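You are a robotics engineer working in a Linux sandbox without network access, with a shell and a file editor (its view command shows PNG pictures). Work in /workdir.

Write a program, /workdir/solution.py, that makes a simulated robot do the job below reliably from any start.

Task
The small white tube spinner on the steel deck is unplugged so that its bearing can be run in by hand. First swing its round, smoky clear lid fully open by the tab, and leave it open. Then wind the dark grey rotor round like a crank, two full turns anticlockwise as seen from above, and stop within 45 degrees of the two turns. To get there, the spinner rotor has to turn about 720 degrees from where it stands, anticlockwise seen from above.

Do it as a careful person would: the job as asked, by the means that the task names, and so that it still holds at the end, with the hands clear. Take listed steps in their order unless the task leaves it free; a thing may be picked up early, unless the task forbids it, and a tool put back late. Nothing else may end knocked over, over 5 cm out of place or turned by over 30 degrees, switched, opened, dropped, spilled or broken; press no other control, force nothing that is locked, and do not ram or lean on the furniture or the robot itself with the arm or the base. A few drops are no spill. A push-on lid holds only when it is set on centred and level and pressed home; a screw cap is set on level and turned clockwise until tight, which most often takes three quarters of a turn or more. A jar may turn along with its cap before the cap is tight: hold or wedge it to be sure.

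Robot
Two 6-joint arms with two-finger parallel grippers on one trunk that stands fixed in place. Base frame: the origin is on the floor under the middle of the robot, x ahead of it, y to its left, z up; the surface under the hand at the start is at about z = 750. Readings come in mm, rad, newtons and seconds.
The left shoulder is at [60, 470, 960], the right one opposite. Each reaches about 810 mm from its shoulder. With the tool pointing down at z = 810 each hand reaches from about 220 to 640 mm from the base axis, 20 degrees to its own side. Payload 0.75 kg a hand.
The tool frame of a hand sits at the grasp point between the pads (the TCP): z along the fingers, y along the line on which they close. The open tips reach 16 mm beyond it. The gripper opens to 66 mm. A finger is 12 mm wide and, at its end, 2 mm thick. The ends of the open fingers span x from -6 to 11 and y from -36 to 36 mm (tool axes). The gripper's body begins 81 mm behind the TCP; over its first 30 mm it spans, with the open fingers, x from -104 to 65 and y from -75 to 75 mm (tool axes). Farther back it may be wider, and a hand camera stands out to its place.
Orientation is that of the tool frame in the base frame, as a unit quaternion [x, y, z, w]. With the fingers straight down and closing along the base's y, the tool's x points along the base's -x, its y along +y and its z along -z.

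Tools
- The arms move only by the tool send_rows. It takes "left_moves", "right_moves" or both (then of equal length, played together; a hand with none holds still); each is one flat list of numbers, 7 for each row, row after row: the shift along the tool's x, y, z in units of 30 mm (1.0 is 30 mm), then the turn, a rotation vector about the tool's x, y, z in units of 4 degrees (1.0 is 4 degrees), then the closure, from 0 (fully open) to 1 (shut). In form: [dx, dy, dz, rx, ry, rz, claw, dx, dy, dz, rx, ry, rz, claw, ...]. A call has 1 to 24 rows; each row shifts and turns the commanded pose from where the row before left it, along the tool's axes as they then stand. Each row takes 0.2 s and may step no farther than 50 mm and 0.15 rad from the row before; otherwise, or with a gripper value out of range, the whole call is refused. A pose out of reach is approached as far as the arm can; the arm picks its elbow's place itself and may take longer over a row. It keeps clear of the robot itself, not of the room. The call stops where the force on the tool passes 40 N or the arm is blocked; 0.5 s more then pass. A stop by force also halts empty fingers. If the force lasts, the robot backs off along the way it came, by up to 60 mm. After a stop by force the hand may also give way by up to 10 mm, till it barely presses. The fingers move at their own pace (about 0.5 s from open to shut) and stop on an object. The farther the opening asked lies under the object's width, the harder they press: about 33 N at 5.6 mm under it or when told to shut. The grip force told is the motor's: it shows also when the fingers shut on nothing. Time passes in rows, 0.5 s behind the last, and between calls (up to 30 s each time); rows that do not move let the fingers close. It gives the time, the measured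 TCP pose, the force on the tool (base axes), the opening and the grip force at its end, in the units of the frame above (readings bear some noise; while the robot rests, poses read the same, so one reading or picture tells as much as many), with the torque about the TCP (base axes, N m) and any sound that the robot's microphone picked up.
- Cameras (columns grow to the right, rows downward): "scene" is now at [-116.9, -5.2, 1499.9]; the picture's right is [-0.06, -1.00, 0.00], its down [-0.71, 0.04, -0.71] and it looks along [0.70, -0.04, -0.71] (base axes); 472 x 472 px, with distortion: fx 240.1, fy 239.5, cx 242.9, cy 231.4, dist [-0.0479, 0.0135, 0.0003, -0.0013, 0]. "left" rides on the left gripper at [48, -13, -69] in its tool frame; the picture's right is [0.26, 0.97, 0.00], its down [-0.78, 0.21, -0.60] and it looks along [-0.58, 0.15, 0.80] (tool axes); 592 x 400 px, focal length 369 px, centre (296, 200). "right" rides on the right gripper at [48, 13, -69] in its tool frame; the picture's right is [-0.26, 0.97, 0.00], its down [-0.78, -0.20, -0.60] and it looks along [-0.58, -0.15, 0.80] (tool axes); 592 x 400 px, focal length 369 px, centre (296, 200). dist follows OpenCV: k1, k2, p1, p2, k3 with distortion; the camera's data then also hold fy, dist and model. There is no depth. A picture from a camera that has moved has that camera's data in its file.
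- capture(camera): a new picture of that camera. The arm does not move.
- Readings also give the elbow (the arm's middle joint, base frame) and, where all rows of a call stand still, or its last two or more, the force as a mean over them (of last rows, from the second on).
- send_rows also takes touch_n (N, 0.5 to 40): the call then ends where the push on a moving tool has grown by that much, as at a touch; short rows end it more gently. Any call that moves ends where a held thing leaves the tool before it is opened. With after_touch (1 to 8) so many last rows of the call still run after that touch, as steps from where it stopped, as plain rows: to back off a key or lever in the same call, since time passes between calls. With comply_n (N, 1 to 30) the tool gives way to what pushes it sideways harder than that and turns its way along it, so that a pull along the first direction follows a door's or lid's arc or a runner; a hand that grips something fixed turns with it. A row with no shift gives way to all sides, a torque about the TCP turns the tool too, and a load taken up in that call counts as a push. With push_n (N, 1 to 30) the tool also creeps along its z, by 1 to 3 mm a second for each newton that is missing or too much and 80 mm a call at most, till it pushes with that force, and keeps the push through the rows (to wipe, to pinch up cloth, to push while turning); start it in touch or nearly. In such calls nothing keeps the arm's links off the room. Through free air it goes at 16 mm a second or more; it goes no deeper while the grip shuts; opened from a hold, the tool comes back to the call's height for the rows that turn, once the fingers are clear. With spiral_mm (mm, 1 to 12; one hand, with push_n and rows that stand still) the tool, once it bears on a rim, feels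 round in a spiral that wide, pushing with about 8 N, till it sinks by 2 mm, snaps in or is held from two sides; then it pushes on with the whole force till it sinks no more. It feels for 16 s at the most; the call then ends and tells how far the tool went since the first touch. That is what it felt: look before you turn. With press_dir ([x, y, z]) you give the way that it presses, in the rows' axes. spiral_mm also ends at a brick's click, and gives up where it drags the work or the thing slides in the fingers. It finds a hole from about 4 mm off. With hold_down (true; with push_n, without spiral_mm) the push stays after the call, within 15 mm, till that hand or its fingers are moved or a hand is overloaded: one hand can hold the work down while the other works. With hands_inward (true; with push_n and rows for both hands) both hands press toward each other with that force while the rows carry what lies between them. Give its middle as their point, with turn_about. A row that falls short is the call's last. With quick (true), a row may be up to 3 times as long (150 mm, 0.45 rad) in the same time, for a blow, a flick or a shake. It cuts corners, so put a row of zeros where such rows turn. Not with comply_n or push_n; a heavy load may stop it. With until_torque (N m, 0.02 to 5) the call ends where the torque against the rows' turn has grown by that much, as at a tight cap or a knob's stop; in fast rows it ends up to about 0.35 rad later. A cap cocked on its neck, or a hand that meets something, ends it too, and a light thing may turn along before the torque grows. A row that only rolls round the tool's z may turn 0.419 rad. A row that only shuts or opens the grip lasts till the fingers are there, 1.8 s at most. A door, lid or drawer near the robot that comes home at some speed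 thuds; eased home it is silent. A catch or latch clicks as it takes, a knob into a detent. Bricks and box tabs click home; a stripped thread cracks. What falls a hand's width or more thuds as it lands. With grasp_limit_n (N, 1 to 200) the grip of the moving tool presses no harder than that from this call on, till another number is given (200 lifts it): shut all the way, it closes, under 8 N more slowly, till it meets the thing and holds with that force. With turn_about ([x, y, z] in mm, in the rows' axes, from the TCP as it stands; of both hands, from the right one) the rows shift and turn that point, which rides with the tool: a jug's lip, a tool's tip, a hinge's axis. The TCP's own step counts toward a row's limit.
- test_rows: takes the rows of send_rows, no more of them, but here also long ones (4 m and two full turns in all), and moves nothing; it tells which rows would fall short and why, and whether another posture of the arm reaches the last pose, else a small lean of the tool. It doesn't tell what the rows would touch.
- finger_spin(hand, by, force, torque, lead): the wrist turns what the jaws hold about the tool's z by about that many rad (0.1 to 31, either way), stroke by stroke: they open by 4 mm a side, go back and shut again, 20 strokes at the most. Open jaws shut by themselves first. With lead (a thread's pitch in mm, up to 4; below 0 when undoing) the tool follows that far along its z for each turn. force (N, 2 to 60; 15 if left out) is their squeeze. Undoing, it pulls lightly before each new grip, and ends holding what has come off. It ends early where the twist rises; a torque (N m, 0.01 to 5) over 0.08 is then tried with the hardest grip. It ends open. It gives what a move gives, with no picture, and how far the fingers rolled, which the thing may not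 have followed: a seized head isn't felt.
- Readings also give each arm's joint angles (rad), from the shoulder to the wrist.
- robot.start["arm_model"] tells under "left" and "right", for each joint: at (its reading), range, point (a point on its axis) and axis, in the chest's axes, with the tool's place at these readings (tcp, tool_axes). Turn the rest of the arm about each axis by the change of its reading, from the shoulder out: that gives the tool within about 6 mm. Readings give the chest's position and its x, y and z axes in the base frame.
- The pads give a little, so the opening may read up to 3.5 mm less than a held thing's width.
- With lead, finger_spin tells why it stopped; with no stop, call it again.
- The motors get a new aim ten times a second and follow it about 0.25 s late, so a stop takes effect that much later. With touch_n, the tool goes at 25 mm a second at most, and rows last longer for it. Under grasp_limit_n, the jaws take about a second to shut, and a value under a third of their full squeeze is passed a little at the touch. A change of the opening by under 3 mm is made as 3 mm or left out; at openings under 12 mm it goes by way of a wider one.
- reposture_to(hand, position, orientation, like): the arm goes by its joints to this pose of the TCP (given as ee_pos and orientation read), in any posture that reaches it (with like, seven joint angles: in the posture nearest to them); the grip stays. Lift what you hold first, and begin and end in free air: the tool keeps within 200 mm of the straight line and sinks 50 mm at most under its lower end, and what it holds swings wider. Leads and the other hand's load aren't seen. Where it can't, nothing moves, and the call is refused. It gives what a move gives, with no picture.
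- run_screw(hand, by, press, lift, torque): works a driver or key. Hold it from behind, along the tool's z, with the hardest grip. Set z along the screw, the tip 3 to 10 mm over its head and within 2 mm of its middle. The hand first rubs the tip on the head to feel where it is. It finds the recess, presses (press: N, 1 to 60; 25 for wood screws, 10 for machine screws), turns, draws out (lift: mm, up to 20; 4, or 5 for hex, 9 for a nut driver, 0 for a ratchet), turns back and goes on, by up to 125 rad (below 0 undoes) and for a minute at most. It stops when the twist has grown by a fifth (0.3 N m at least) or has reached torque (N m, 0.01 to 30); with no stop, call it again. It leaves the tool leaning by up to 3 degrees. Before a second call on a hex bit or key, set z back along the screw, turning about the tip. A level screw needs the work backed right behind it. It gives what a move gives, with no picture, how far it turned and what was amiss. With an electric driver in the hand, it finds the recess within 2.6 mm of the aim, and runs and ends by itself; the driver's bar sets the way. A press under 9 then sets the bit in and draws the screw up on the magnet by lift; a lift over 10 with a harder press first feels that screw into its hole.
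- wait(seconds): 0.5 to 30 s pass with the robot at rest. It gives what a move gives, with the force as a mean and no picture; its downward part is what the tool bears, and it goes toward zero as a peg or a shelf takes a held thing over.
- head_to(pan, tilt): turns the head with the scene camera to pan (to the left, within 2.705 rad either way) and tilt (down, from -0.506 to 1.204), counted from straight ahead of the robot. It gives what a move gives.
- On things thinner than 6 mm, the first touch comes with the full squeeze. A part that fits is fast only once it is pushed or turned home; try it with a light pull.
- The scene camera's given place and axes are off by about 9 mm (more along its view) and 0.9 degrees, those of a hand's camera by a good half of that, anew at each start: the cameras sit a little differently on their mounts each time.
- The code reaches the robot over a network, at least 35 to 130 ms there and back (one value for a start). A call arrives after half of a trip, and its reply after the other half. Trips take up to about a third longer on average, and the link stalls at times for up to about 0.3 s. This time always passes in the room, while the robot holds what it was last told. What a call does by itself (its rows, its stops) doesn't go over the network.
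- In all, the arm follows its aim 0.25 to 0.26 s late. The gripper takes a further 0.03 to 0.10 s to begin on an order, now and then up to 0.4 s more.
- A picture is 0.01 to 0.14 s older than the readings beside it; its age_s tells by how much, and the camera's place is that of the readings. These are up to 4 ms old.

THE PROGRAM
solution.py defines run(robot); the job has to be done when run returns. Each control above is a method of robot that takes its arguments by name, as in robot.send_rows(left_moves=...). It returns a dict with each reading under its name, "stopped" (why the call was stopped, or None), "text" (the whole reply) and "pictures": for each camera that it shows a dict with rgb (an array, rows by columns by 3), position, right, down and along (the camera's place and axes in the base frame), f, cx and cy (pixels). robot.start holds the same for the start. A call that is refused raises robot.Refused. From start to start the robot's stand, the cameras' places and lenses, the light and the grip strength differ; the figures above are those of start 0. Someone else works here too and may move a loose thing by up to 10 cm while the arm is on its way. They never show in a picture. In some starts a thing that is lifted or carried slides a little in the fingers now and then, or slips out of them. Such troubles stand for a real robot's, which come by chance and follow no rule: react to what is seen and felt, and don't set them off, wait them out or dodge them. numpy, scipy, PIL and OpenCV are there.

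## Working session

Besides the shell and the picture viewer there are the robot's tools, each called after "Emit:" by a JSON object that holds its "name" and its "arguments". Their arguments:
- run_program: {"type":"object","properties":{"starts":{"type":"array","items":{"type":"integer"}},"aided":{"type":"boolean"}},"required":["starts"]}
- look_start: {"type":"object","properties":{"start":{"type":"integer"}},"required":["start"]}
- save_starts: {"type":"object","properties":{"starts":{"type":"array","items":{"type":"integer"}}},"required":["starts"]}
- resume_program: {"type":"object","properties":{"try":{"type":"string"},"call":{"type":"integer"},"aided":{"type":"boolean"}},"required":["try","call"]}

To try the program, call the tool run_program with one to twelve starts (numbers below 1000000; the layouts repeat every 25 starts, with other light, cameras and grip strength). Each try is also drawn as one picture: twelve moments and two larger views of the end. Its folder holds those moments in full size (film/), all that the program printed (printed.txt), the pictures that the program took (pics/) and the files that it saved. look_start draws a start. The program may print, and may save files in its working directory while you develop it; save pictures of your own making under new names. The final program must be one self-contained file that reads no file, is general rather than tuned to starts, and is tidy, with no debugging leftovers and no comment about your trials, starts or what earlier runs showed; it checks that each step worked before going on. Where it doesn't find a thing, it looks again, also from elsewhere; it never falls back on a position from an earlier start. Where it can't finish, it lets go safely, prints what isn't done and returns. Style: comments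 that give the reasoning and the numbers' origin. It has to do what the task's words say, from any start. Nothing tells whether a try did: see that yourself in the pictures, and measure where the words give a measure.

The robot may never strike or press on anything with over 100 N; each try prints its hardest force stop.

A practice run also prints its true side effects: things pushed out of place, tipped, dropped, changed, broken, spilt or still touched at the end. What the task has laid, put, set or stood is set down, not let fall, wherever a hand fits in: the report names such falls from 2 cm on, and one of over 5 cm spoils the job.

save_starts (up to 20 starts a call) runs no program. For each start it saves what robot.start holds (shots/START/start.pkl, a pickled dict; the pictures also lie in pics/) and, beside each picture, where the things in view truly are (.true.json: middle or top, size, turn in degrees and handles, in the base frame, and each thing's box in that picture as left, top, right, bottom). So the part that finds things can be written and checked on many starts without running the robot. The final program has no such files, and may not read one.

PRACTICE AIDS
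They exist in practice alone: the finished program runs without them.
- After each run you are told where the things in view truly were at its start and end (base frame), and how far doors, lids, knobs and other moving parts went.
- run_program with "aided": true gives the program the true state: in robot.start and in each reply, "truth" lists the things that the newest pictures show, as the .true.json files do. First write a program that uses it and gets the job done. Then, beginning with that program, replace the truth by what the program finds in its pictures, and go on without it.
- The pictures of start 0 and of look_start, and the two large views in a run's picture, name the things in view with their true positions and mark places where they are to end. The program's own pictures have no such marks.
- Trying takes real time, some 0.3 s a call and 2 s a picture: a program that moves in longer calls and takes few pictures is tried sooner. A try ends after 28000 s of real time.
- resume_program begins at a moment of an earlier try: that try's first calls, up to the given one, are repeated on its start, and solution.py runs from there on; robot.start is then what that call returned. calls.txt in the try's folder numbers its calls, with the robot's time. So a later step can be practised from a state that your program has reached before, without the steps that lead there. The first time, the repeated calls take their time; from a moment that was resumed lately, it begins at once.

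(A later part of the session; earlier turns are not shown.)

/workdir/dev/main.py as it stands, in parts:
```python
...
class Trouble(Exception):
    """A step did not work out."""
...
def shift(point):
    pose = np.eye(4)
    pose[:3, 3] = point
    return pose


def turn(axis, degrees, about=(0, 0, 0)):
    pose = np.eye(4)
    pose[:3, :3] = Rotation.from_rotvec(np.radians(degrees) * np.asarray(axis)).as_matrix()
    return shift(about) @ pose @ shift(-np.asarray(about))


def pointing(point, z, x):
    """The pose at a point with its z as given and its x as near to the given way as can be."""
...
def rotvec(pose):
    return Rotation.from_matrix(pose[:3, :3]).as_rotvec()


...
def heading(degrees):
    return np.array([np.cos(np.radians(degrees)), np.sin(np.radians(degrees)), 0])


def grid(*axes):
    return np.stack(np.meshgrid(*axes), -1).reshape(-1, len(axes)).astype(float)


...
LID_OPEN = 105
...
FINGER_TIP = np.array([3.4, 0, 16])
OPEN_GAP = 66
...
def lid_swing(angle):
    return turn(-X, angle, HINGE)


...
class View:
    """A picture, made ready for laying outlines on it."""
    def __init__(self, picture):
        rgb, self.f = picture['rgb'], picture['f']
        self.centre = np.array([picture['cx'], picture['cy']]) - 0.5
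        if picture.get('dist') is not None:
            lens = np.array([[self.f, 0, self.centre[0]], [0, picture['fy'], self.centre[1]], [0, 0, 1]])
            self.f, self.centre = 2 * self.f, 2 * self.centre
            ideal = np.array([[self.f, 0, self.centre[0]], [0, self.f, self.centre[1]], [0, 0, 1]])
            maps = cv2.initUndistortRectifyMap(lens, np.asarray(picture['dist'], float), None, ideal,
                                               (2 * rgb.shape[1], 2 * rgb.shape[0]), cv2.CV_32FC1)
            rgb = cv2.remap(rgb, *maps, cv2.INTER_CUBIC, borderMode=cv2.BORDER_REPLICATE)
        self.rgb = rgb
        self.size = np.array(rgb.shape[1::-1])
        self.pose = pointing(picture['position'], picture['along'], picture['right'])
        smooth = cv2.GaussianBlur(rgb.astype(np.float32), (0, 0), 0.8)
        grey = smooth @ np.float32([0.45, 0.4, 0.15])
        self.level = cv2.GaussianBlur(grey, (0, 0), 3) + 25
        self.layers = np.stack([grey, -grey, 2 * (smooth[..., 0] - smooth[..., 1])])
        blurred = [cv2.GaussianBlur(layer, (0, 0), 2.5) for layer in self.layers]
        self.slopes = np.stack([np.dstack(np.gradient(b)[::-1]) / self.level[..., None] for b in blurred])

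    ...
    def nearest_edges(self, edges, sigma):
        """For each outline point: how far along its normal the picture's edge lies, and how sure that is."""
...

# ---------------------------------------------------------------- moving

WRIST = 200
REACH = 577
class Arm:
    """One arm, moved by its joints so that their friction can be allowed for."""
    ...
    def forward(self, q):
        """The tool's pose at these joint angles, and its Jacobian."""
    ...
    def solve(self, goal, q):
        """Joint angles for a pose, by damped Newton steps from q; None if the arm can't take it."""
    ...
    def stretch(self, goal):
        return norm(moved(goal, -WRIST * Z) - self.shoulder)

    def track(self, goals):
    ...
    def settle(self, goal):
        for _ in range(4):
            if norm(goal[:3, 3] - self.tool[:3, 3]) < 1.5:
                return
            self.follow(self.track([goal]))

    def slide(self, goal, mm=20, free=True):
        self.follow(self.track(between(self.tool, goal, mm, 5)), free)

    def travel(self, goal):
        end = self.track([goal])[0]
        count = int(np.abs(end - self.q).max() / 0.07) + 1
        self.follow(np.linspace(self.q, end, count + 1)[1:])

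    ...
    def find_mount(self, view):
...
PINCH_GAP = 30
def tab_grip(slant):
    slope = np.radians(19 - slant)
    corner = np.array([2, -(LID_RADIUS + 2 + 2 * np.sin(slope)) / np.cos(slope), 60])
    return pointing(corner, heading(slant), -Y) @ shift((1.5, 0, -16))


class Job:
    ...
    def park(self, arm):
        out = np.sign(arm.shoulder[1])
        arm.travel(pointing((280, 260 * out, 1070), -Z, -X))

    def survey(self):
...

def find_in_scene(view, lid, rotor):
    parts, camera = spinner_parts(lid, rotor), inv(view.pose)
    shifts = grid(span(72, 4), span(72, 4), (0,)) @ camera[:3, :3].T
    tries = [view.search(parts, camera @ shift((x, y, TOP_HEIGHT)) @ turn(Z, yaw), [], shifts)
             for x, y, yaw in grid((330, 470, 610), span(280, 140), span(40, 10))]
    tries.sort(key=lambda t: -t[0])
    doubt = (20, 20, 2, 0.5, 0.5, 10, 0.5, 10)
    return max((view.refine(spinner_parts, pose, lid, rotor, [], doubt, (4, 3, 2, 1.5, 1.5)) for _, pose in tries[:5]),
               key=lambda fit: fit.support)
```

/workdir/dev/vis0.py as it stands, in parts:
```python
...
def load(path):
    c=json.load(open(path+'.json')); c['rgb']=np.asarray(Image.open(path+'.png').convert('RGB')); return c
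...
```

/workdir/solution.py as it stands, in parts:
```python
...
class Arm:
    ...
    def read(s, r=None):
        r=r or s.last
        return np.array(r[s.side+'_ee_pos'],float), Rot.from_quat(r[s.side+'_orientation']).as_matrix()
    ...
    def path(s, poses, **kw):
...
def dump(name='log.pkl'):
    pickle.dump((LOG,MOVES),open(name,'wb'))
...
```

View /workdir/z.png

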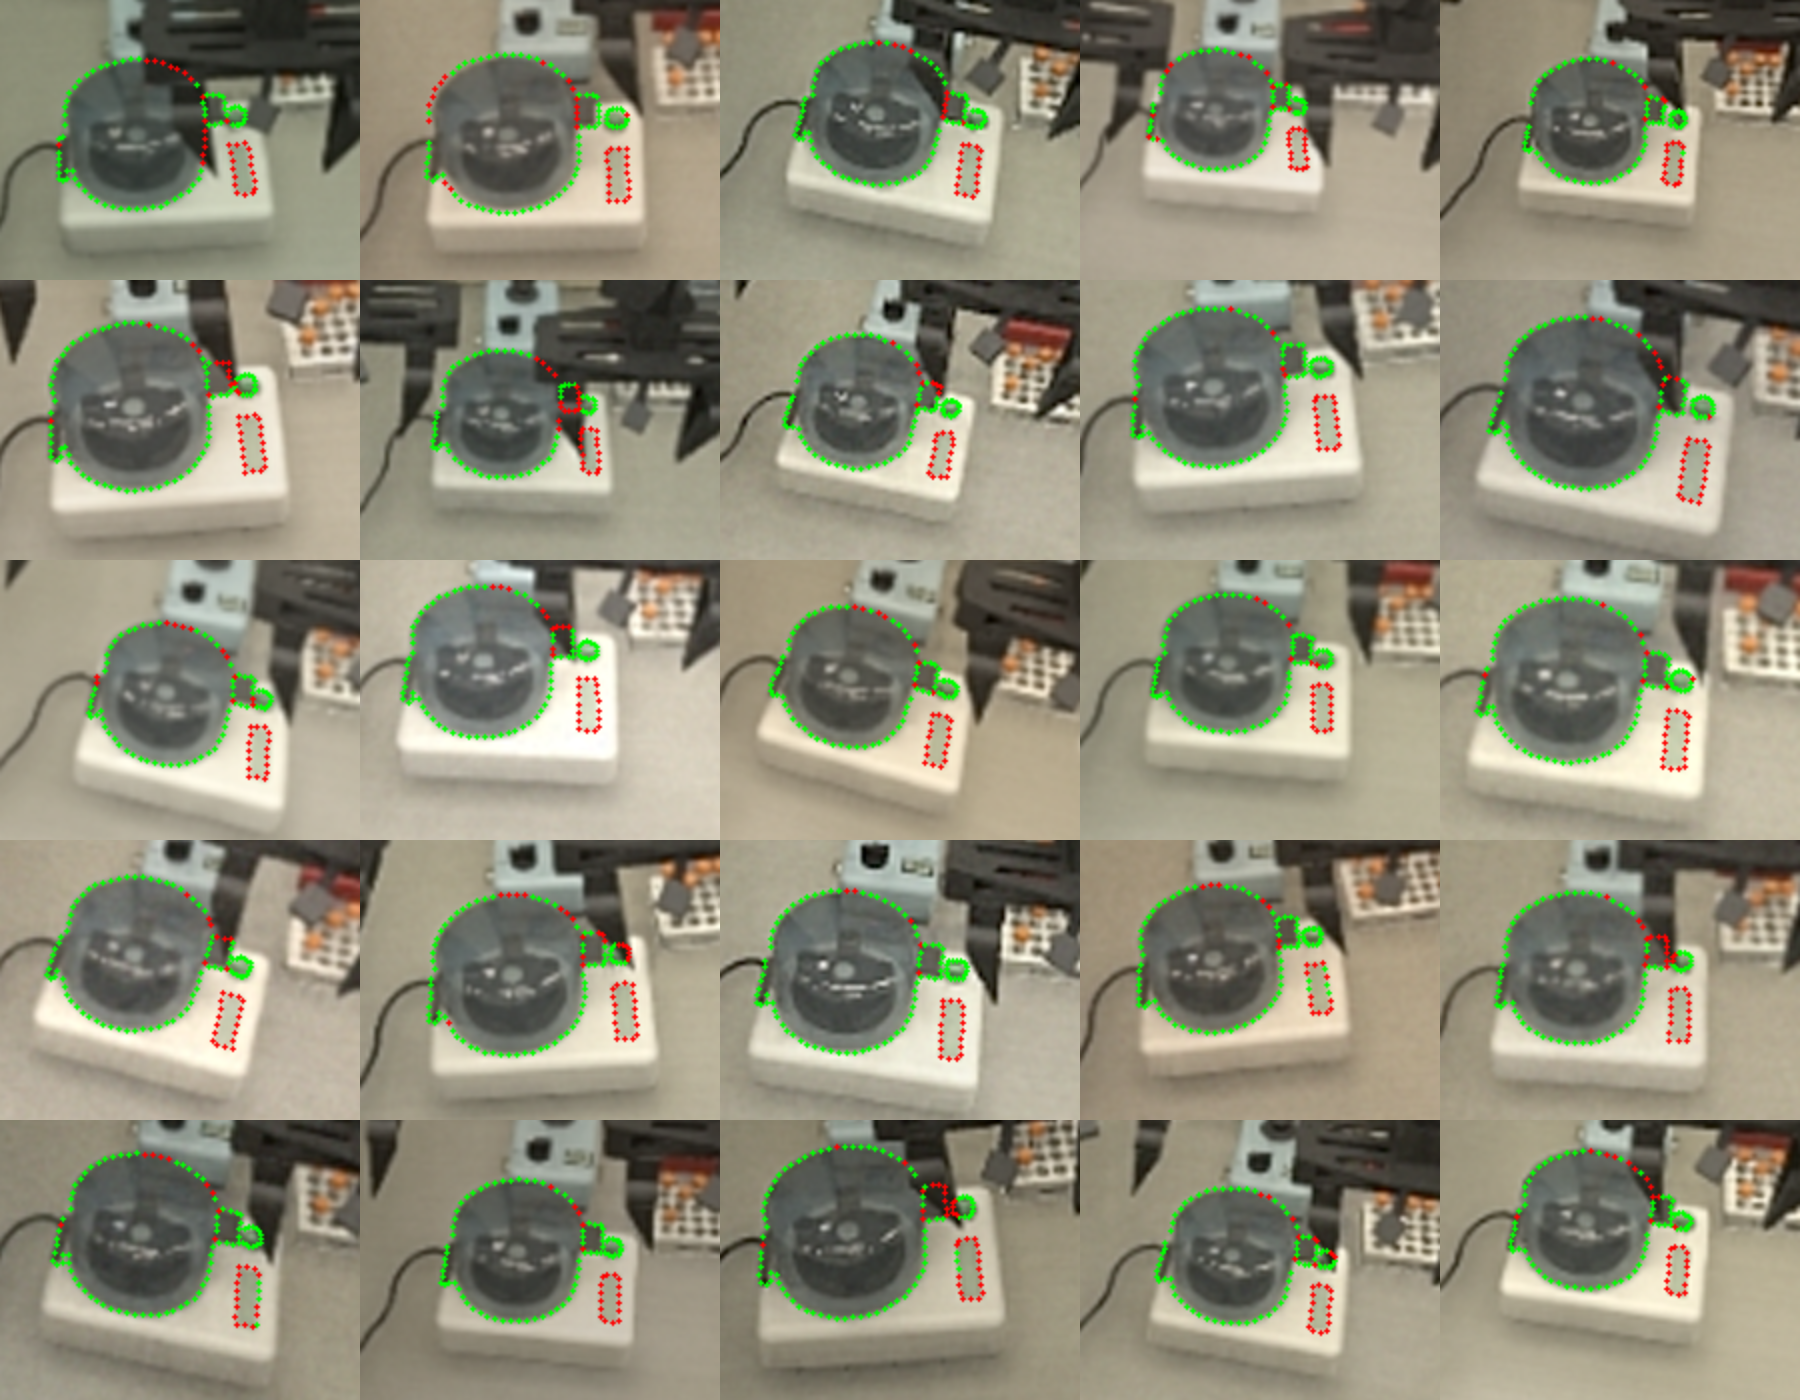

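```bash
cd /workdir/dev && python3 - <<'EOF'
s=open('main.py').read()
s=s.replace("2 * (smooth[..., 0] - smooth[..., 1])])","smooth @ np.float32([2.6, -2, 0])])")
i=s.index("def find_in_scene")
scene=s[i:]; s=s[:i].rstrip()+"\n"
s=s.replace("# ---------------------------------------------------------------- moving",scene+"\n\n# ---------------------------------------------------------------- moving")
s+='''
    def plan_swing(self):
        best = None
        for arm in self.arms:
            for slant in (5, 0, -5, -10, -15):
                grip, q, end = tab_grip(slant), arm.q, -1
                for angle in np.r_[np.arange(self.lid, LID_OPEN, 10), LID_OPEN]:
                    goal = self.goal(arm, lid_swing(angle) @ grip)
                    last, q = q, arm.solve(goal, q)
                    if q is None or arm.stretch(goal) > REACH or (end >= 0 and np.abs(q - last).max() > 1):
                        break
                    end = angle
                if best is None or end > best[2]:
                    best = arm, grip, end
        if best[2] < min(self.lid + 10, LID_OPEN):
            raise Trouble('the tab is out of reach')
        return best

    def open_lid(self):
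        arm, grip, end = self.plan_swing()
        arm.travel(self.goal(arm, turn(Y, 30, (0, -50, 60)) @ shift((-125, 25, 15)) @ turn(Z, -15, (0, -75, 60)) @ tab_grip(-10)))
        self.look(arm, reach=44)
        arm, grip, end = self.plan_swing()
        arm.slide(self.goal(arm, shift(20 * Z) @ lid_swing(self.lid) @ grip @ shift(-100 * Z)))
        self.look(arm)
        for _ in range(3):
            arm.slide(self.goal(arm, lid_swing(self.lid) @ grip @ shift(-45 * Z)))
            self.look(arm, reach=16)
            arm.grip(PINCH_GAP)
            goal = self.goal(arm, lid_swing(self.lid) @ grip)
            arm.slide(goal, 8)
            arm.settle(goal)
            arm.grip(0, grasp_limit_n=8)
            stop = LID_OPEN - 5 if self.lid < 85 else LID_OPEN + 1.5
            angles = np.linspace(self.lid, stop, int((stop - self.lid) / 2.5) + 2)[1:]
            for first in range(0, len(angles), 6):
                arm.follow(arm.track([self.goal(arm, lid_swing(a) @ grip) for a in angles[first:first + 6]]), free=False)
            arm.grip(PINCH_GAP)
            self.lid = min(stop, LID_OPEN)
            arm.slide(arm.tool @ shift(-100 * Z), 12)
            arm.grip(OPEN_GAP)
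            self.look(arm, [self.lid - 15, self.lid - 7, self.lid])
            if self.lid > LID_OPEN - 2:
                break
        arm.slide(shift((-30, 0, 90)) @ arm.tool)

    def watch_from(self, arm, bearing, target=(0, 0, 30), distance=320):
        away = np.cos(np.radians(37)) * heading(bearing) + np.sin(np.radians(37)) * Z
        camera = pointing(target + distance * away, -away, np.cross(Z, -away))
        arm.travel(self.goal(arm, camera @ inv(arm.mount)))

    def crank_pose(self, wrist, angle, lift=0):
        ahead = -wrist / max(norm(wrist), 76)
        tip = 36 * heading(angle) + 4 * ahead + (30 + lift) * Z
        along = (tip - wrist) * (1, 1, 0)
        along[2] = -np.sqrt((WRIST + FINGER_TIP[2]) ** 2 - along @ along)
        return pointing(tip, along, Y) @ shift(-FINGER_TIP)

    def plan_crank(self):
        for wrist in sorted(grid(np.arange(-140, 1, 5), np.arange(-140, -9, 5), (0,)), key=norm):
            if norm(wrist) > 150:
                break
            for arm in self.arms:
                if all(arm.stretch(self.frame @ self.crank_pose(wrist, a)) < REACH for a in range(0, 360, 90)):
                    return arm, wrist
        raise Trouble('the rotor is out of reach')
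'''
open('main.py','w').write(s)
EOF
cat > dbg.py <<'EOF'


# ================= development wrapper =================
import pickle, traceback, time
from PIL import Image
np.set_printoptions(precision=1, suppress=True, linewidth=220)
CALLS = []; FITS = []; TRUE = {}; LOGF = []
def say(*a): LOGF.append(' '.join(str(x) for x in a))
class Spy:
    def __init__(s, robot):
        s._r = robot; s.start = robot.start; s.Refused = robot.Refused; s.note(robot.start)
    def note(s, r):
        for x in r.get('truth') or []: TRUE[x['name']] = x
    def __getattr__(s, name):
        def call(**kw):
            r = getattr(s._r, name)(**kw); s.note(r)
            CALLS.append((name, kw, {k: v for k, v in r.items() if k != 'pictures' or name == 'capture'}))
            return r
        return call
def true_text():
    if not TRUE: return ''
    b = TRUE.get('tube spinner', {})
    return f"TRUE lid {TRUE.get('spinner lid', {}).get('now')} rotor {TRUE.get('spinner rotor', {}).get('now')} at {TRUE.get('spinner rotor', {}).get('pivot')} yaw {b.get('yaw')} tilt {b.get('tilt')}"
_refine = View.refine
def refine(self, shape, pose, lid, rotor, screens, doubt, *a):
    fit = _refine(self, shape, pose, lid, rotor, screens, doubt, *a)
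    if fit.support > 0 and (self.size[0] < 900 or fit.support > getattr(self, 'best', 0)):
        self.best = fit.support
        edges = self.edges(shape(fit.lid, fit.rotor), fit.pose, screens); found = self.nearest_edges(edges, 1)[2]
        im = ((self.rgb / 255.) ** .75 * 255).astype('uint8').copy()
        for u, k in zip(edges.pixels, found): cv2.circle(im, tuple(int(round(x)) for x in u), 1, (0, 255, 0) if k else (255, 0, 0), -1)
        cv2.putText(im, f'{len(CALLS)} s{fit.support:.2f} lid{fit.lid:.1f} rot{fit.rotor:.0f}', (4, 16), 0, .55, (255, 255, 0), 2)
        Image.fromarray(im).save(f'fit_{len(CALLS):03d}_{len(FITS):02d}.jpg', quality=88)
    FITS.append((len(CALLS), fit._asdict(), screens, shape is spinner_parts))
    if self.size[0] < 900: say(f'#{len(CALLS)} fit s={fit.support:.2f}', fit.found, f'lid {fit.lid:.1f} rotor {fit.rotor:.1f}', true_text())
    return fit
View.refine = refine
_look = Job.look
def look(self, arm, *a, **k):
    before = self.frame.copy(); out = _look(self, arm, *a, **k)
    C = np.array(TRUE['spinner rotor']['pivot']) if 'spinner rotor' in TRUE else np.zeros(3)
    say(f'   look {arm.side} frame-true', self.frame[:3, 3] - C, 'moved', self.frame[:3, 3] - before[:3, 3], 'yaw %.1f' % np.degrees(rotvec(self.frame)[2]),
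        'skew(base)', arm.tool[:3, :3] @ np.degrees(rotvec(arm.skew)), 'tcp', (inv(self.frame) @ arm.tool)[:3, 3], 'q', np.round(arm.q, 2).tolist())
    return out
Job.look = look
_follow = Arm.follow
def follow(self, path, *a, **k):
    _follow(self, path, *a, **k); r = CALLS[-1][2]
    say(f'#{len(CALLS)} t={r["t"]:.0f} {self.side[0]} err', self.tool[:3, 3] - self.forward(path[-1])[0][:3, 3], 'dq', (1000 * (self.q - path[-1])).round().astype(int), 'way', self.way * 1,
        'lead', (1000 * self.lead[self.way * 1, range(6)]).round().astype(int), 'F', r[self.side + '_wrist_force'], 'gap', self.gap, r[self.side + '_grasp_force'])
Arm.follow = follow
_run = run
def run(robot):
    try:
        _run(Spy(robot))
    except Exception:
        print(traceback.format_exc())
    finally:
        open('log.txt', 'w').write('\n'.join(LOGF) + '\n')
        pickle.dump((robot.start, CALLS, FITS), open('log.pkl', 'wb'))
EOF
cat > e4.py <<'EOF'

def run(robot):
    job = Job(robot)
    for arm in job.arms:
        arm.find_mount(View(robot.start['pictures'][arm.side]))
    job.survey()
    job.open_lid()
    arm, wrist = job.plan_crank(); say('crank', arm.side, wrist)
    eye = job.arms[arm is job.arms[0]]
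    job.park(job.arms[0])
    job.watch_from(eye, 150 if eye.side == 'left' else 220)
    job.look(eye, reach=44)
    arm.travel(job.goal(arm, shift((0, 0, 130)) @ job.crank_pose(wrist, 90)))
    job.look(arm, reach=44)
    F, K = job.frame.copy(), arm.skew.copy()
    for a in range(90, 90 + 361 + 45, 45):
        arm.follow(arm.track([F @ job.crank_pose(wrist, b, 75) @ inv(K) for b in a + np.arange(-36, 1, 9)]))
        try: job.look(arm, reach=16)
        except Trouble as e: say(e)
    job.frame, arm.skew = F, K
    arm.follow(arm.track([job.goal(arm, job.crank_pose(wrist, 135, 60))]))
    job.look(arm, reach=16)
    arm.grip(0)
    start = job.rotor or 0
    a = start + 135
    arm.slide(job.goal(arm, job.crank_pose(wrist, a, 25))); arm.settle(job.goal(arm, job.crank_pose(wrist, a, 25)))
    arm.slide(job.goal(arm, job.crank_pose(wrist, a, 0)), 5); arm.settle(job.goal(arm, job.crank_pose(wrist, a, 0)))
    F = job.frame.copy()
    for k in range(24):
        for j in range(2):
            arm.follow(arm.track([F @ job.crank_pose(wrist, a + b) @ inv(arm.skew) for b in (5, 10, 15)])); a += 15
        say('finger', a - 135)
        try: job.rotor = job.look(eye, reach=8).rotor
        except Trouble as e: say(e)
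    arm.slide(shift(60 * Z) @ arm.tool, 8)
    job.look(eye, reach=8)
EOF
cat main.py e4.py dbg.py > ../solution.py
cat > t_plan.py <<'EOF'
import pickle
from main import *
np.set_printoptions(precision=2,suppress=True,linewidth=200)
class R: start=pickle.load(open('/workdir/shots/1/start.pkl','rb'))
job=Job(R)
for arm in job.arms: arm.find_mount(View(R.start['pictures'][arm.side])); print(arm.mount[:3,3],arm.read_mount[:3,3])
def show(arm,goal,name):
    q0=arm.q; q=arm.track([goal])[0]; P=np.array([arm.forward(k)[0][:3,3] for k in np.linspace(q0,q,9)])-job.frame[:3,3]
    print(' ',name,arm.side,q,'stretch %.0f'%arm.stretch(goal),'path',P[[0,2,4,6,8]].round().tolist()); arm.q=q
for C in [(500,0),(450,50),(450,100),(550,-60),(450,200),(380,-50)]:
    job.frame=shift((*C,812)); job.lid=0
    for arm in job.arms: arm.q=arm.track([pointing((280,260*np.sign(arm.shoulder[1]),1070),-Z,-X)])[0]
    arm,grip,end=job.plan_swing(); print(C,arm.side,grip[:3,2:].T,end)
    show(arm,job.goal(arm,turn(Y, 30, (0, -50, 60)) @ shift((-125, 25, 15)) @ turn(Z, -15, (0, -75, 60)) @ tab_grip(-10)),'look')
    show(arm,job.goal(arm,grip),'grip'); show(arm,job.goal(arm,lid_swing(end)@grip),'end');show(arm,job.goal(arm,lid_swing(end)@grip@shift(-100*Z)),'back')
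    job.arms[0].q=job.arms[0].track([pointing((280,260,1070),-Z,-X)])[0]
    arm,w=job.plan_crank(); print('  crank',arm.side,w)
    for a in (90,180,270,0): show(arm,job.goal(arm,job.crank_pose(w,a)),'crank')
    eye=job.arms[arm is job.arms[0]]; eye.travel=lambda g:show(eye,g,'eye'); job.watch_from(eye,150 if eye.side=='left' else 220)
EOF
python3 t_plan.py
```

```text
[ 51.48 -14.15 -80.34] [ 45.77 -13.   -67.1 ]
[ 42.94  11.58 -68.78] [ 46.9   12.65 -69.48]
(500, 0) left [[  0.97  -0.26   0.  ]
 [-13.84 -79.47  60.  ]] 105
  look left [ 1.2   0.53  1.54 -1.45  0.62 -2.69] stretch 473 path [[-220.0, 260.0, 258.0], [-142.0, 224.0, 228.0], [-87.0, 157.0, 209.0], [-73.0, 59.0, 187.0], [-113.0, -48.0, 142.0]]
  grip left [ 1.13  1.13  1.01 -2.    1.   -2.45] stretch 557 path [[-113.0, -48.0, 142.0], [-80.0, -61.0, 122.0], [-52.0, -70.0, 102.0], [-30.0, -77.0, 81.0], [-14.0, -79.0, 60.0]]
  end left [ 0.95  0.71  1.88 -2.17  1.51 -0.19] stretch 404 path [[-14.0, -79.0, 60.0], [-0.0, -20.0, 73.0], [4.0, 41.0, 90.0], [-0.0, 101.0, 110.0], [-14.0, 160.0, 132.0]]
  back left [ 1.18  0.72  2.03 -1.96  1.69 -0.1 ] stretch 368 path [[-14.0, 160.0, 132.0], [-38.0, 156.0, 124.0], [-62.0, 153.0, 117.0], [-87.0, 153.0, 111.0], [-110.0, 154.0, 107.0]]
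  crank right [-50. -55.   0.]
  crank right [0.81 0.92 0.87 0.16 0.85 2.24] stretch 572 path [[-220.0, -260.0, 258.0], [-151.0, -176.0, 229.0], [-89.0, -97.0, 182.0], [-38.0, -27.0, 118.0], [-1.0, 29.0, 42.0]]
  crank right [0.81 0.9  0.85 0.14 1.15 2.33] stretch 574 path [[-1.0, 29.0, 42.0], [-9.0, 21.0, 42.0], [-18.0, 13.0, 42.0], [-26.0, 4.0, 43.0], [-35.0, -5.0, 44.0]]
  crank right [ 0.81  0.9   0.85 -0.12  1.16  2.4 ] stretch 574 path [[-35.0, -5.0, 44.0], [-26.0, -13.0, 43.0], [-18.0, -22.0, 43.0], [-10.0, -30.0, 44.0], [-1.0, -38.0, 45.0]]
  crank right [ 0.81  0.92  0.87 -0.15  0.86  2.39] stretch 572 path [[-1.0, -38.0, 45.0], [8.0, -30.0, 44.0], [16.0, -21.0, 43.0], [25.0, -13.0, 43.0], [32.0, -5.0, 43.0]]
  eye left [ 0.98  0.25  1.57 -0.14  1.08  0.25] stretch 469 path [[-220.0, 260.0, 258.0], [-196.0, 220.0, 237.0], [-177.0, 179.0, 214.0], [-164.0, 135.0, 188.0], [-157.0, 91.0, 160.0]]
(450, 50) left [[  1.     0.09   0.  ]
 [-13.81 -72.44  60.  ]] 105
  look left [ 1.27  0.35  1.85 -1.59  0.67 -2.47] stretch 411 path [[-170.0, 210.0, 258.0], [-106.0, 190.0, 222.0], [-62.0, 137.0, 204.0], [-60.0, 49.0, 185.0], [-113.0, -48.0, 142.0]]
  grip left [ 1.24  1.1   1.09 -1.72  1.37 -2.52] stretch 547 path [[-113.0, -48.0, 142.0], [-76.0, -67.0, 128.0], [-47.0, -78.0, 109.0], [-26.0, -80.0, 86.0], [-14.0, -72.0, 60.0]]
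  end left [ 0.97  0.38  2.25 -2.1   1.21 -0.17] stretch 312 path [[-14.0, -72.0, 60.0], [4.0, -27.0, 87.0], [12.0, 28.0, 107.0], [6.0, 91.0, 120.0], [-14.0, 158.0, 125.0]]
  back left [ 1.28  0.27  2.43 -1.82  1.36 -0.17] stretch 266 path [[-14.0, 158.0, 125.0], [-40.0, 155.0, 127.0], [-65.0, 154.0, 129.0], [-90.0, 156.0, 131.0], [-113.0, 161.0, 134.0]]
  crank left [-25. -10.   0.]
  crank left [ 0.87  0.89  0.85 -0.24  1.49 -0.66] stretch 574 path [[-170.0, 210.0, 258.0], [-114.0, 158.0, 232.0], [-65.0, 108.0, 187.0], [-26.0, 64.0, 123.0], [-1.0, 30.0, 45.0]]
  crank left [ 0.87  0.89  0.84  0.    1.48 -0.7 ] stretch 575 path [[-1.0, 30.0, 45.0], [-9.0, 22.0, 44.0], [-17.0, 13.0, 44.0], [-26.0, 5.0, 45.0], [-34.0, -4.0, 46.0]]
  crank left [ 0.87  0.89  0.84 -0.02  1.24 -0.7 ] stretch 575 path [[-34.0, -4.0, 46.0], [-26.0, -12.0, 45.0], [-17.0, -20.0, 45.0], [-9.0, -29.0, 45.0], [-1.0, -37.0, 46.0]]
  crank left [ 0.87  0.9   0.85 -0.27  1.25 -0.63] stretch 574 path [[-1.0, -37.0, 46.0], [8.0, -28.0, 45.0], [16.0, -20.0, 44.0], [24.0, -12.0, 44.0], [33.0, -4.0, 45.0]]
  eye right [ 1.07  0.2   1.6  -0.12  1.08  0.15] stretch 463 path [[-170.0, -310.0, 258.0], [-154.0, -266.0, 238.0], [-145.0, -220.0, 217.0], [-142.0, -173.0, 194.0], [-148.0, -125.0, 169.0]]
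(450, 100) left [[  1.     0.09   0.  ]
 [-13.81 -72.44  60.  ]] 105
  look left [ 1.22  0.23  2.05 -1.71  0.64 -2.34] stretch 364 path [[-170.0, 160.0, 258.0], [-107.0, 156.0, 220.0], [-63.0, 116.0, 205.0], [-60.0, 38.0, 187.0], [-113.0, -48.0, 142.0]]
  grip left [ 1.2   0.96  1.39 -1.77  1.37 -2.34] stretch 501 path [[-113.0, -48.0, 142.0], [-76.0, -64.0, 128.0], [-47.0, -74.0, 110.0], [-26.0, -77.0, 87.0], [-14.0, -72.0, 60.0]]
  end left [ 0.86  0.31  2.4  -2.23  1.21 -0.07] stretch 273 path [[-14.0, -72.0, 60.0], [6.0, -22.0, 87.0], [13.0, 35.0, 108.0], [7.0, 96.0, 121.0], [-14.0, 158.0, 125.0]]
  back left [ 1.21  0.19  2.6  -1.91  1.36 -0.07] stretch 219 path [[-14.0, 158.0, 125.0], [-40.0, 154.0, 127.0], [-66.0, 153.0, 129.0], [-90.0, 156.0, 131.0], [-113.0, 161.0, 134.0]]
  crank left [  0. -10.   0.]
  crank left [ 0.78  0.8   1.02 -0.16  1.47 -0.77] stretch 555 path [[-170.0, 160.0, 258.0], [-118.0, 119.0, 228.0], [-70.0, 82.0, 181.0], [-30.0, 51.0, 119.0], [-0.0, 30.0, 45.0]]
  crank left [ 0.78  0.8   1.02  0.08  1.48 -0.81] stretch 555 path [[-0.0, 30.0, 45.0], [-8.0, 22.0, 44.0], [-17.0, 13.0, 44.0], [-25.0, 5.0, 44.0], [-33.0, -4.0, 46.0]]
  crank left [ 0.78  0.79  1.02  0.09  1.25 -0.82] stretch 555 path [[-33.0, -4.0, 46.0], [-25.0, -12.0, 45.0], [-17.0, -20.0, 45.0], [-8.0, -29.0, 45.0], [-0.0, -37.0, 46.0]]
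  crank left [ 0.78  0.8   1.02 -0.16  1.24 -0.74] stretch 555 path [[-0.0, -37.0, 46.0], [8.0, -28.0, 45.0], [16.0, -20.0, 45.0], [25.0, -12.0, 45.0], [33.0, -4.0, 46.0]]
  eye right [ 1.12  0.35  1.38 -0.13  1.15  0.2 ] stretch 503 path [[-170.0, -360.0, 258.0], [-150.0, -305.0, 242.0], [-139.0, -247.0, 222.0], [-138.0, -186.0, 197.0], [-148.0, -125.0, 169.0]]
(550, -60) right [[  1.     0.09   0.  ]
 [-13.81 -72.44  60.  ]] 70
  look right [ 1.11  0.63  1.36 -1.12  1.41  0.15] stretch 505 path [[-270.0, -200.0, 258.0], [-216.0, -182.0, 227.0], [-169.0, -152.0, 199.0], [-133.0, -107.0, 172.0], [-113.0, -48.0, 142.0]]
  grip right [ 0.86  0.81  1.75 -2.28  1.17  1.14] stretch 432 path [[-113.0, -48.0, 142.0], [-70.0, -66.0, 136.0], [-39.0, -74.0, 123.0], [-20.0, -75.0, 98.0], [-14.0, -72.0, 60.0]]
  end right [ 1.04  0.91  1.05 -1.72  1.03 -0.82] stretch 552 path [[-14.0, -72.0, 60.0], [-4.0, -39.0, 83.0], [-1.0, -3.0, 106.0], [-4.0, 34.0, 130.0], [-14.0, 73.0, 155.0]]
  back right [ 1.21  0.74  1.36 -1.7   1.19 -0.69] stretch 507 path [[-14.0, 73.0, 155.0], [-39.0, 75.0, 157.0], [-64.0, 75.0, 159.0], [-89.0, 73.0, 161.0], [-113.0, 70.0, 163.0]]
  crank right [-50. -45.   0.]
  crank right [0.69 0.93 0.84 0.18 0.93 2.13] stretch 575 path [[-113.0, 70.0, 163.0], [-69.0, 19.0, 98.0], [-50.0, -0.0, 47.0], [-33.0, 9.0, 26.0], [-1.0, 29.0, 43.0]]
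  crank right [0.69 0.91 0.82 0.13 1.22 2.22] stretch 577 path [[-1.0, 29.0, 43.0], [-9.0, 21.0, 42.0], [-18.0, 13.0, 42.0], [-26.0, 5.0, 43.0], [-35.0, -4.0, 45.0]]
  crank right [ 0.69  0.91  0.82 -0.12  1.19  2.28] stretch 577 path [[-35.0, -4.0, 45.0], [-26.0, -13.0, 44.0], [-18.0, -21.0, 44.0], [-10.0, -30.0, 44.0], [-1.0, -38.0, 45.0]]
  crank right [ 0.69  0.93  0.84 -0.12  0.9   2.26] stretch 574 path [[-1.0, -38.0, 45.0], [8.0, -29.0, 44.0], [16.0, -21.0, 43.0], [24.0, -13.0, 43.0], [32.0, -4.0, 43.0]]
  eye left [ 0.96  0.52  1.14 -0.13  1.23  0.21] stretch 540 path [[-270.0, 320.0, 258.0], [-231.0, 265.0, 245.0], [-198.0, 208.0, 225.0], [-174.0, 149.0, 196.0], [-157.0, 91.0, 160.0]]
(450, 200) left [[  1.     0.09   0.  ]
 [-13.81 -72.44  60.  ]] 105
  look left [ 1.09 -0.02  2.39 -1.98  0.58 -2.13] stretch 276 path [[-170.0, 60.0, 258.0], [-105.0, 88.0, 220.0], [-59.0, 74.0, 211.0], [-57.0, 15.0, 195.0], [-113.0, -48.0, 142.0]]
  grip left [ 1.11  0.78  1.85 -1.9   1.39 -2.06] stretch 411 path [[-113.0, -48.0, 142.0], [-74.0, -62.0, 130.0], [-44.0, -71.0, 112.0], [-24.0, -74.0, 88.0], [-14.0, -72.0, 60.0]]
  end left [ 0.54  0.21  2.64 -2.59  1.24  0.11] stretch 207 path [[-14.0, -72.0, 60.0], [12.0, -15.0, 89.0], [21.0, 46.0, 109.0], [12.0, 105.0, 121.0], [-14.0, 158.0, 125.0]]
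  back left [ 0.93  0.05  2.9  -2.21  1.37  0.11] stretch 130 path [[-14.0, 158.0, 125.0], [-40.0, 153.0, 127.0], [-66.0, 151.0, 129.0], [-91.0, 154.0, 131.0], [-113.0, 161.0, 134.0]]
  crank left [  0. -10.   0.]
  crank left [ 0.63  0.57  1.45 -0.18  1.26 -0.87] stretch 491 path [[-170.0, 60.0, 258.0], [-121.0, 42.0, 218.0], [-75.0, 31.0, 168.0], [-34.0, 26.0, 110.0], [-0.0, 30.0, 45.0]]
  crank left [ 0.63  0.56  1.45  0.06  1.3  -0.97] stretch 491 path [[-0.0, 30.0, 45.0], [-9.0, 22.0, 44.0], [-17.0, 14.0, 44.0], [-25.0, 5.0, 44.0], [-33.0, -4.0, 46.0]]
  crank left [ 0.63  0.56  1.44  0.11  1.07 -0.99] stretch 492 path [[-33.0, -4.0, 46.0], [-25.0, -12.0, 45.0], [-17.0, -20.0, 45.0], [-9.0, -29.0, 45.0], [-0.0, -37.0, 46.0]]
  crank left [ 0.63  0.56  1.45 -0.16  1.03 -0.86] stretch 491 path [[-0.0, -37.0, 46.0], [8.0, -28.0, 45.0], [16.0, -20.0, 45.0], [25.0, -11.0, 45.0], [33.0, -4.0, 46.0]]
  eye right [ 1.2   0.76  0.7  -0.14  1.44  0.24] stretch 587 path [[-170.0, -460.0, 258.0], [-135.0, -378.0, 257.0], [-119.0, -291.0, 241.0], [-123.0, -204.0, 211.0], [-148.0, -125.0, 169.0]]
(380, -50) left [[  0.97  -0.26   0.  ]
 [-13.84 -79.47  60.  ]] 105
  look left [ 1.47  0.59  1.43 -1.32  0.86 -2.69] stretch 493 path [[-100.0, 310.0, 258.0], [-47.0, 255.0, 228.0], [-20.0, 171.0, 205.0], [-38.0, 63.0, 180.0], [-113.0, -48.0, 142.0]]
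  grip left [ 1.37  1.17  0.92 -1.82  1.17 -2.57] stretch 566 path [[-113.0, -48.0, 142.0], [-83.0, -63.0, 123.0], [-56.0, -73.0, 103.0], [-33.0, -79.0, 82.0], [-14.0, -79.0, 60.0]]
  end left [ 1.28  0.69  1.91 -1.89  1.68 -0.25] stretch 396 path [[-14.0, -79.0, 60.0], [-4.0, -25.0, 70.0], [-1.0, 35.0, 86.0], [-4.0, 97.0, 107.0], [-14.0, 160.0, 132.0]]
  back left [ 1.53  0.75  1.93 -1.66  1.81 -0.2 ] stretch 391 path [[-14.0, 160.0, 132.0], [-38.0, 156.0, 125.0], [-62.0, 154.0, 118.0], [-86.0, 153.0, 112.0], [-110.0, 154.0, 107.0]]
  crank right [  0. -10.   0.]
  crank right [0.9  0.68 1.24 0.15 1.05 2.41] stretch 526 path [[-100.0, -210.0, 258.0], [-62.0, -145.0, 223.0], [-32.0, -81.0, 175.0], [-11.0, -22.0, 115.0], [-0.0, 30.0, 45.0]]
  crank right [0.9  0.68 1.24 0.17 1.29 2.43] stretch 526 path [[-0.0, 30.0, 45.0], [-8.0, 22.0, 44.0], [-17.0, 13.0, 44.0], [-25.0, 5.0, 44.0], [-33.0, -4.0, 46.0]]
  crank right [ 0.9   0.68  1.23 -0.07  1.32  2.5 ] stretch 526 path [[-33.0, -4.0, 46.0], [-25.0, -12.0, 45.0], [-17.0, -21.0, 45.0], [-9.0, -29.0, 45.0], [-0.0, -37.0, 46.0]]
  crank right [ 0.9   0.68  1.23 -0.11  1.09  2.52] stretch 526 path [[-0.0, -37.0, 46.0], [8.0, -29.0, 45.0], [17.0, -20.0, 45.0], [25.0, -12.0, 45.0], [33.0, -4.0, 46.0]]
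  eye left [ 1.29  0.23  1.59 -0.21  1.13  0.58] stretch 464 path [[-100.0, 310.0, 258.0], [-96.0, 258.0, 237.0], [-103.0, 202.0, 213.0], [-124.0, 146.0, 188.0], [-157.0, 91.0, 160.0]]
```

Emit:
{"name": "run_program", "arguments": {"starts": [1,0], "aided": true}}

```text
start 1: the program ran to its end; ended at 170 s after 145 calls; force stops 0; side effects: none; picture: runs/006_start1/film.png
truly, at the start (base frame, mm): spinner lid middle [450.0, 97.0, 861.0], turned to -0.0 degrees (shut 0.0, open 105.0); spinner rotor middle [450.0, 100.0, 825.0], turned to 0.0 degrees (shut 0.0, open 360.0); spin button middle [490.0, 2.0, 819.0], slid to -0.0 (shut 0.0, open 3.0); tube spinner middle [450.0, 75.0, 781.0], turned -90.0 degrees; tube cap middle [566.0, -62.0, 797.0], turned -112.0 degrees; tube spinner cord middle [400.0, 260.0, 764.0]; tube spinner plug middle [390.0, 350.0, 769.0], turned -84.0 degrees; tube cap middle [570.0, -151.0, 797.0], turned -75.0 degrees; sample tube middle [566.0, -62.0, 775.0], turned -112.0 degrees; tube cap middle [603.0, -78.0, 797.0], turned -90.0 degrees; sample tube middle [570.0, -151.0, 775.0], turned -75.0 degrees; tube cap middle [620.0, -59.0, 797.0], turned -88.0 degrees; sample tube middle [603.0, -78.0, 775.0], turned -90.0 degrees; tube cap middle [621.0, -95.0, 797.0], turned -101.0 degrees; tube cap middle [557.0, -253.0, 797.0], turned -120.0 degrees; tube cap middle [622.0, -113.0, 797.0], turned -64.0 degrees
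truly, at the end (base frame, mm): spinner lid middle [450.0, 229.0, 873.0], turned to 104.8 degrees (shut 0.0, open 105.0); spinner rotor middle [450.0, 100.0, 825.0], turned to 713.3 degrees (shut 0.0, open 360.0); tube spinner middle [450.0, 75.0, 781.0], turned -90.0 degrees; spin button middle [490.0, 2.0, 819.0], slid to -0.0 (shut 0.0, open 3.0); tube spinner cord middle [400.0, 260.0, 764.0]; vortexer mode dial middle [632.0, 92.0, 817.0], turned to 0.0 degrees (shut 0.0, open 90.0); tube cap middle [566.0, -62.0, 797.0], turned -112.0 degrees; sample tube middle [566.0, -62.0, 775.0], turned -112.0 degrees; tube spinner plug middle [390.0, 350.0, 769.0], turned -84.0 degrees; tube cap middle [620.0, -59.0, 797.0], turned -88.0 degrees; tube cap middle [603.0, -78.0, 797.0], turned -90.0 degrees; sample tube middle [620.0, -59.0, 775.0], turned -88.0 degrees; sample tube middle [603.0, -78.0, 775.0], turned -90.0 degrees; tube rack middle [595.0, -105.0, 763.0], turned -87.0 degrees; sample tube middle [621.0, -95.0, 775.0], turned -101.0 degrees; sample tube middle [705.0, -85.0, 775.0], turned -82.0 degrees
truly, parts that move: spinner lid turns from 0 (shut) to 105 (open) degrees: -0 at the start, -0 to 104.8 on the way, 104.8 at the end; spinner rotor turns from 0 (shut) to 360 (open) degrees: 0 at the start, 0 to 713.3 on the way, 713.3 at the end; spin button slides from 0 (shut) to 3 (open) mm: -0 at the start, -0 to -0 on the way, -0 at the end; mixer start button slides from 0 (shut) to 3 (open) mm: -0 at the start, -0 to -0 on the way, -0 at the end; vortexer mode dial turns from 0 (shut) to 90 (open) degrees: 0 at the start, 0 to 0 on the way, 0 at the end; vortexer cup slides from 0 (shut) to 3 (open) mm: -0 at the start, -0 to -0 on the way, -0 at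 the end; mixer platform hood turns from 0 (shut) to 140 (open) degrees: -0 at the start, -0 to -0 on the way, -0 at the end; mixer platform slides from -5 (shut) to 5 (open) mm: 0 at the start, 0 to 0 on the way, 0 at the end

start 0: the program ran to its end; ended at 142 s after 111 calls; force stops 0; side effects: none; picture: runs/006_start0/film.png
truly, at the start (base frame, mm): spinner lid middle [500.0, -3.0, 861.0], turned to -0.0 degrees (shut 0.0, open 105.0); spinner rotor middle [500.0, 0.0, 825.0], turned to 0.0 degrees (shut 0.0, open 360.0); tube spinner plug middle [440.0, 250.0, 769.0], turned -84.0 degrees; tube spinner cord middle [450.0, 160.0, 764.0]; spin button middle [540.0, -98.0, 819.0], slid to -0.0 (shut 0.0, open 3.0); tube spinner middle [500.0, -25.0, 781.0], turned -90.0 degrees; mixer start button middle [590.0, 370.0, 807.0], slid to -0.0 (shut 0.0, open 3.0); tube cap middle [616.0, -162.0, 797.0], turned -112.0 degrees
truly, at the end (base frame, mm): spinner lid middle [461.0, 143.0, 873.0], turned to 105.0 degrees (shut 0.0, open 105.0); spinner rotor middle [478.0, 14.0, 825.0], turned to 247.0 degrees (shut 0.0, open 360.0); tube spinner middle [481.0, -10.0, 781.0], turned -83.0 degrees; vortexer mode dial middle [682.0, -8.0, 817.0], turned to 0.0 degrees (shut 0.0, open 90.0); tube spinner cord middle [423.0, 186.0, 764.0]; tube spinner plug middle [436.0, 254.0, 769.0], turned -106.0 degrees; vortexer cup middle [755.0, -25.0, 824.0], slid to -0.0 (shut 0.0, open 3.0); tube rack middle [645.0, -205.0, 763.0], turned -87.0 degrees; small tube stand middle [755.0, -185.0, 762.0], turned -90.0 degrees; store button middle [868.0, -15.0, 799.0], slid to -0.0 (shut 0.0, open 3.0); fetch button middle [868.0, -55.0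, 799.0], slid to -0.0 (shut 0.0, open 3.0); emergency stop knob middle [905.0, 58.0, 819.0], slid to 0.0 (shut 0.0, open 6.0); cell main switch middle [905.0, -112.0, 801.0], turned to 90.0 degrees (shut 0.0, open 90.0); tube drawer middle [421.0, -307.0, 573.0], slid to 0.0 (shut 0.0, open 360.0)
truly, parts that move: spinner lid turns from 0 (shut) to 105 (open) degrees: -0 at the start, -0 to 105 on the way, 105 at the end; spinner rotor turns from 0 (shut) to 360 (open) degrees: 0 at the start, -4.4 to 250.9 on the way, 247 at the end; spin button slides from 0 (shut) to 3 (open) mm: -0 at the start, -0 to -0 on the way, -0 at the end; mixer start button slides from 0 (shut) to 3 (open) mm: -0 at the start, -0 to -0 on the way, -0 at the end; mixer platform hood turns from 0 (shut) to 140 (open) degrees: -0 at the start, -0 to -0 on the way, -0 at the end; vortexer mode dial turns from 0 (shut) to 90 (open) degrees: 0 at the start, 0 to 0 on the way, 0 at the end; vortexer cup slides from 0 (shut) to 3 (open) mm: -0 at the start, -0 to -0 on the way, -0 at the end; mixer platform slides from -5 (shut) to 5 (open) mm: 0 at the start, 0 to 0 on the way, 0 at the end
Traceback (most recent call last):
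  File "solution.py", line 619, in run
    _run(Spy(robot))
    ~~~~^^^^^^^^^^^^
  File "solution.py", line 559, in run
    arm.follow(arm.track([F @ job.crank_pose(wrist, a + b) @ inv(arm.skew) for b in (5, 10, 15)])); a += 15
    ~~~~~~~~~~^^^^^^^^^^^^^^^^^^^^^^^^^^^^^^^^^^^^^^^^^^^^^^^^^^^^^^^^^^^^^^^^^^^^^^^^^^^^^^^^^^^^
  File "solution.py", line 612, in follow
    _follow(self, path, *a, **k); r = CALLS[-1][2]
    ~~~~~~~^^^^^^^^^^^^^^^^^^^^^
  File "solution.py", line 364, in follow
    self.send(aims)
    ~~~~~~~~~^^^^^^
  File "solution.py", line 354, in send
    raise Trouble(f'the {self.side} arm stopped: {reply["stopped"] or "out of reach"}')
<run_path>.Trouble: the right arm stopped: stopped in row 1 (right hand): the arm was blocked (hand on something outside); the commanded pose is now the measured one
```

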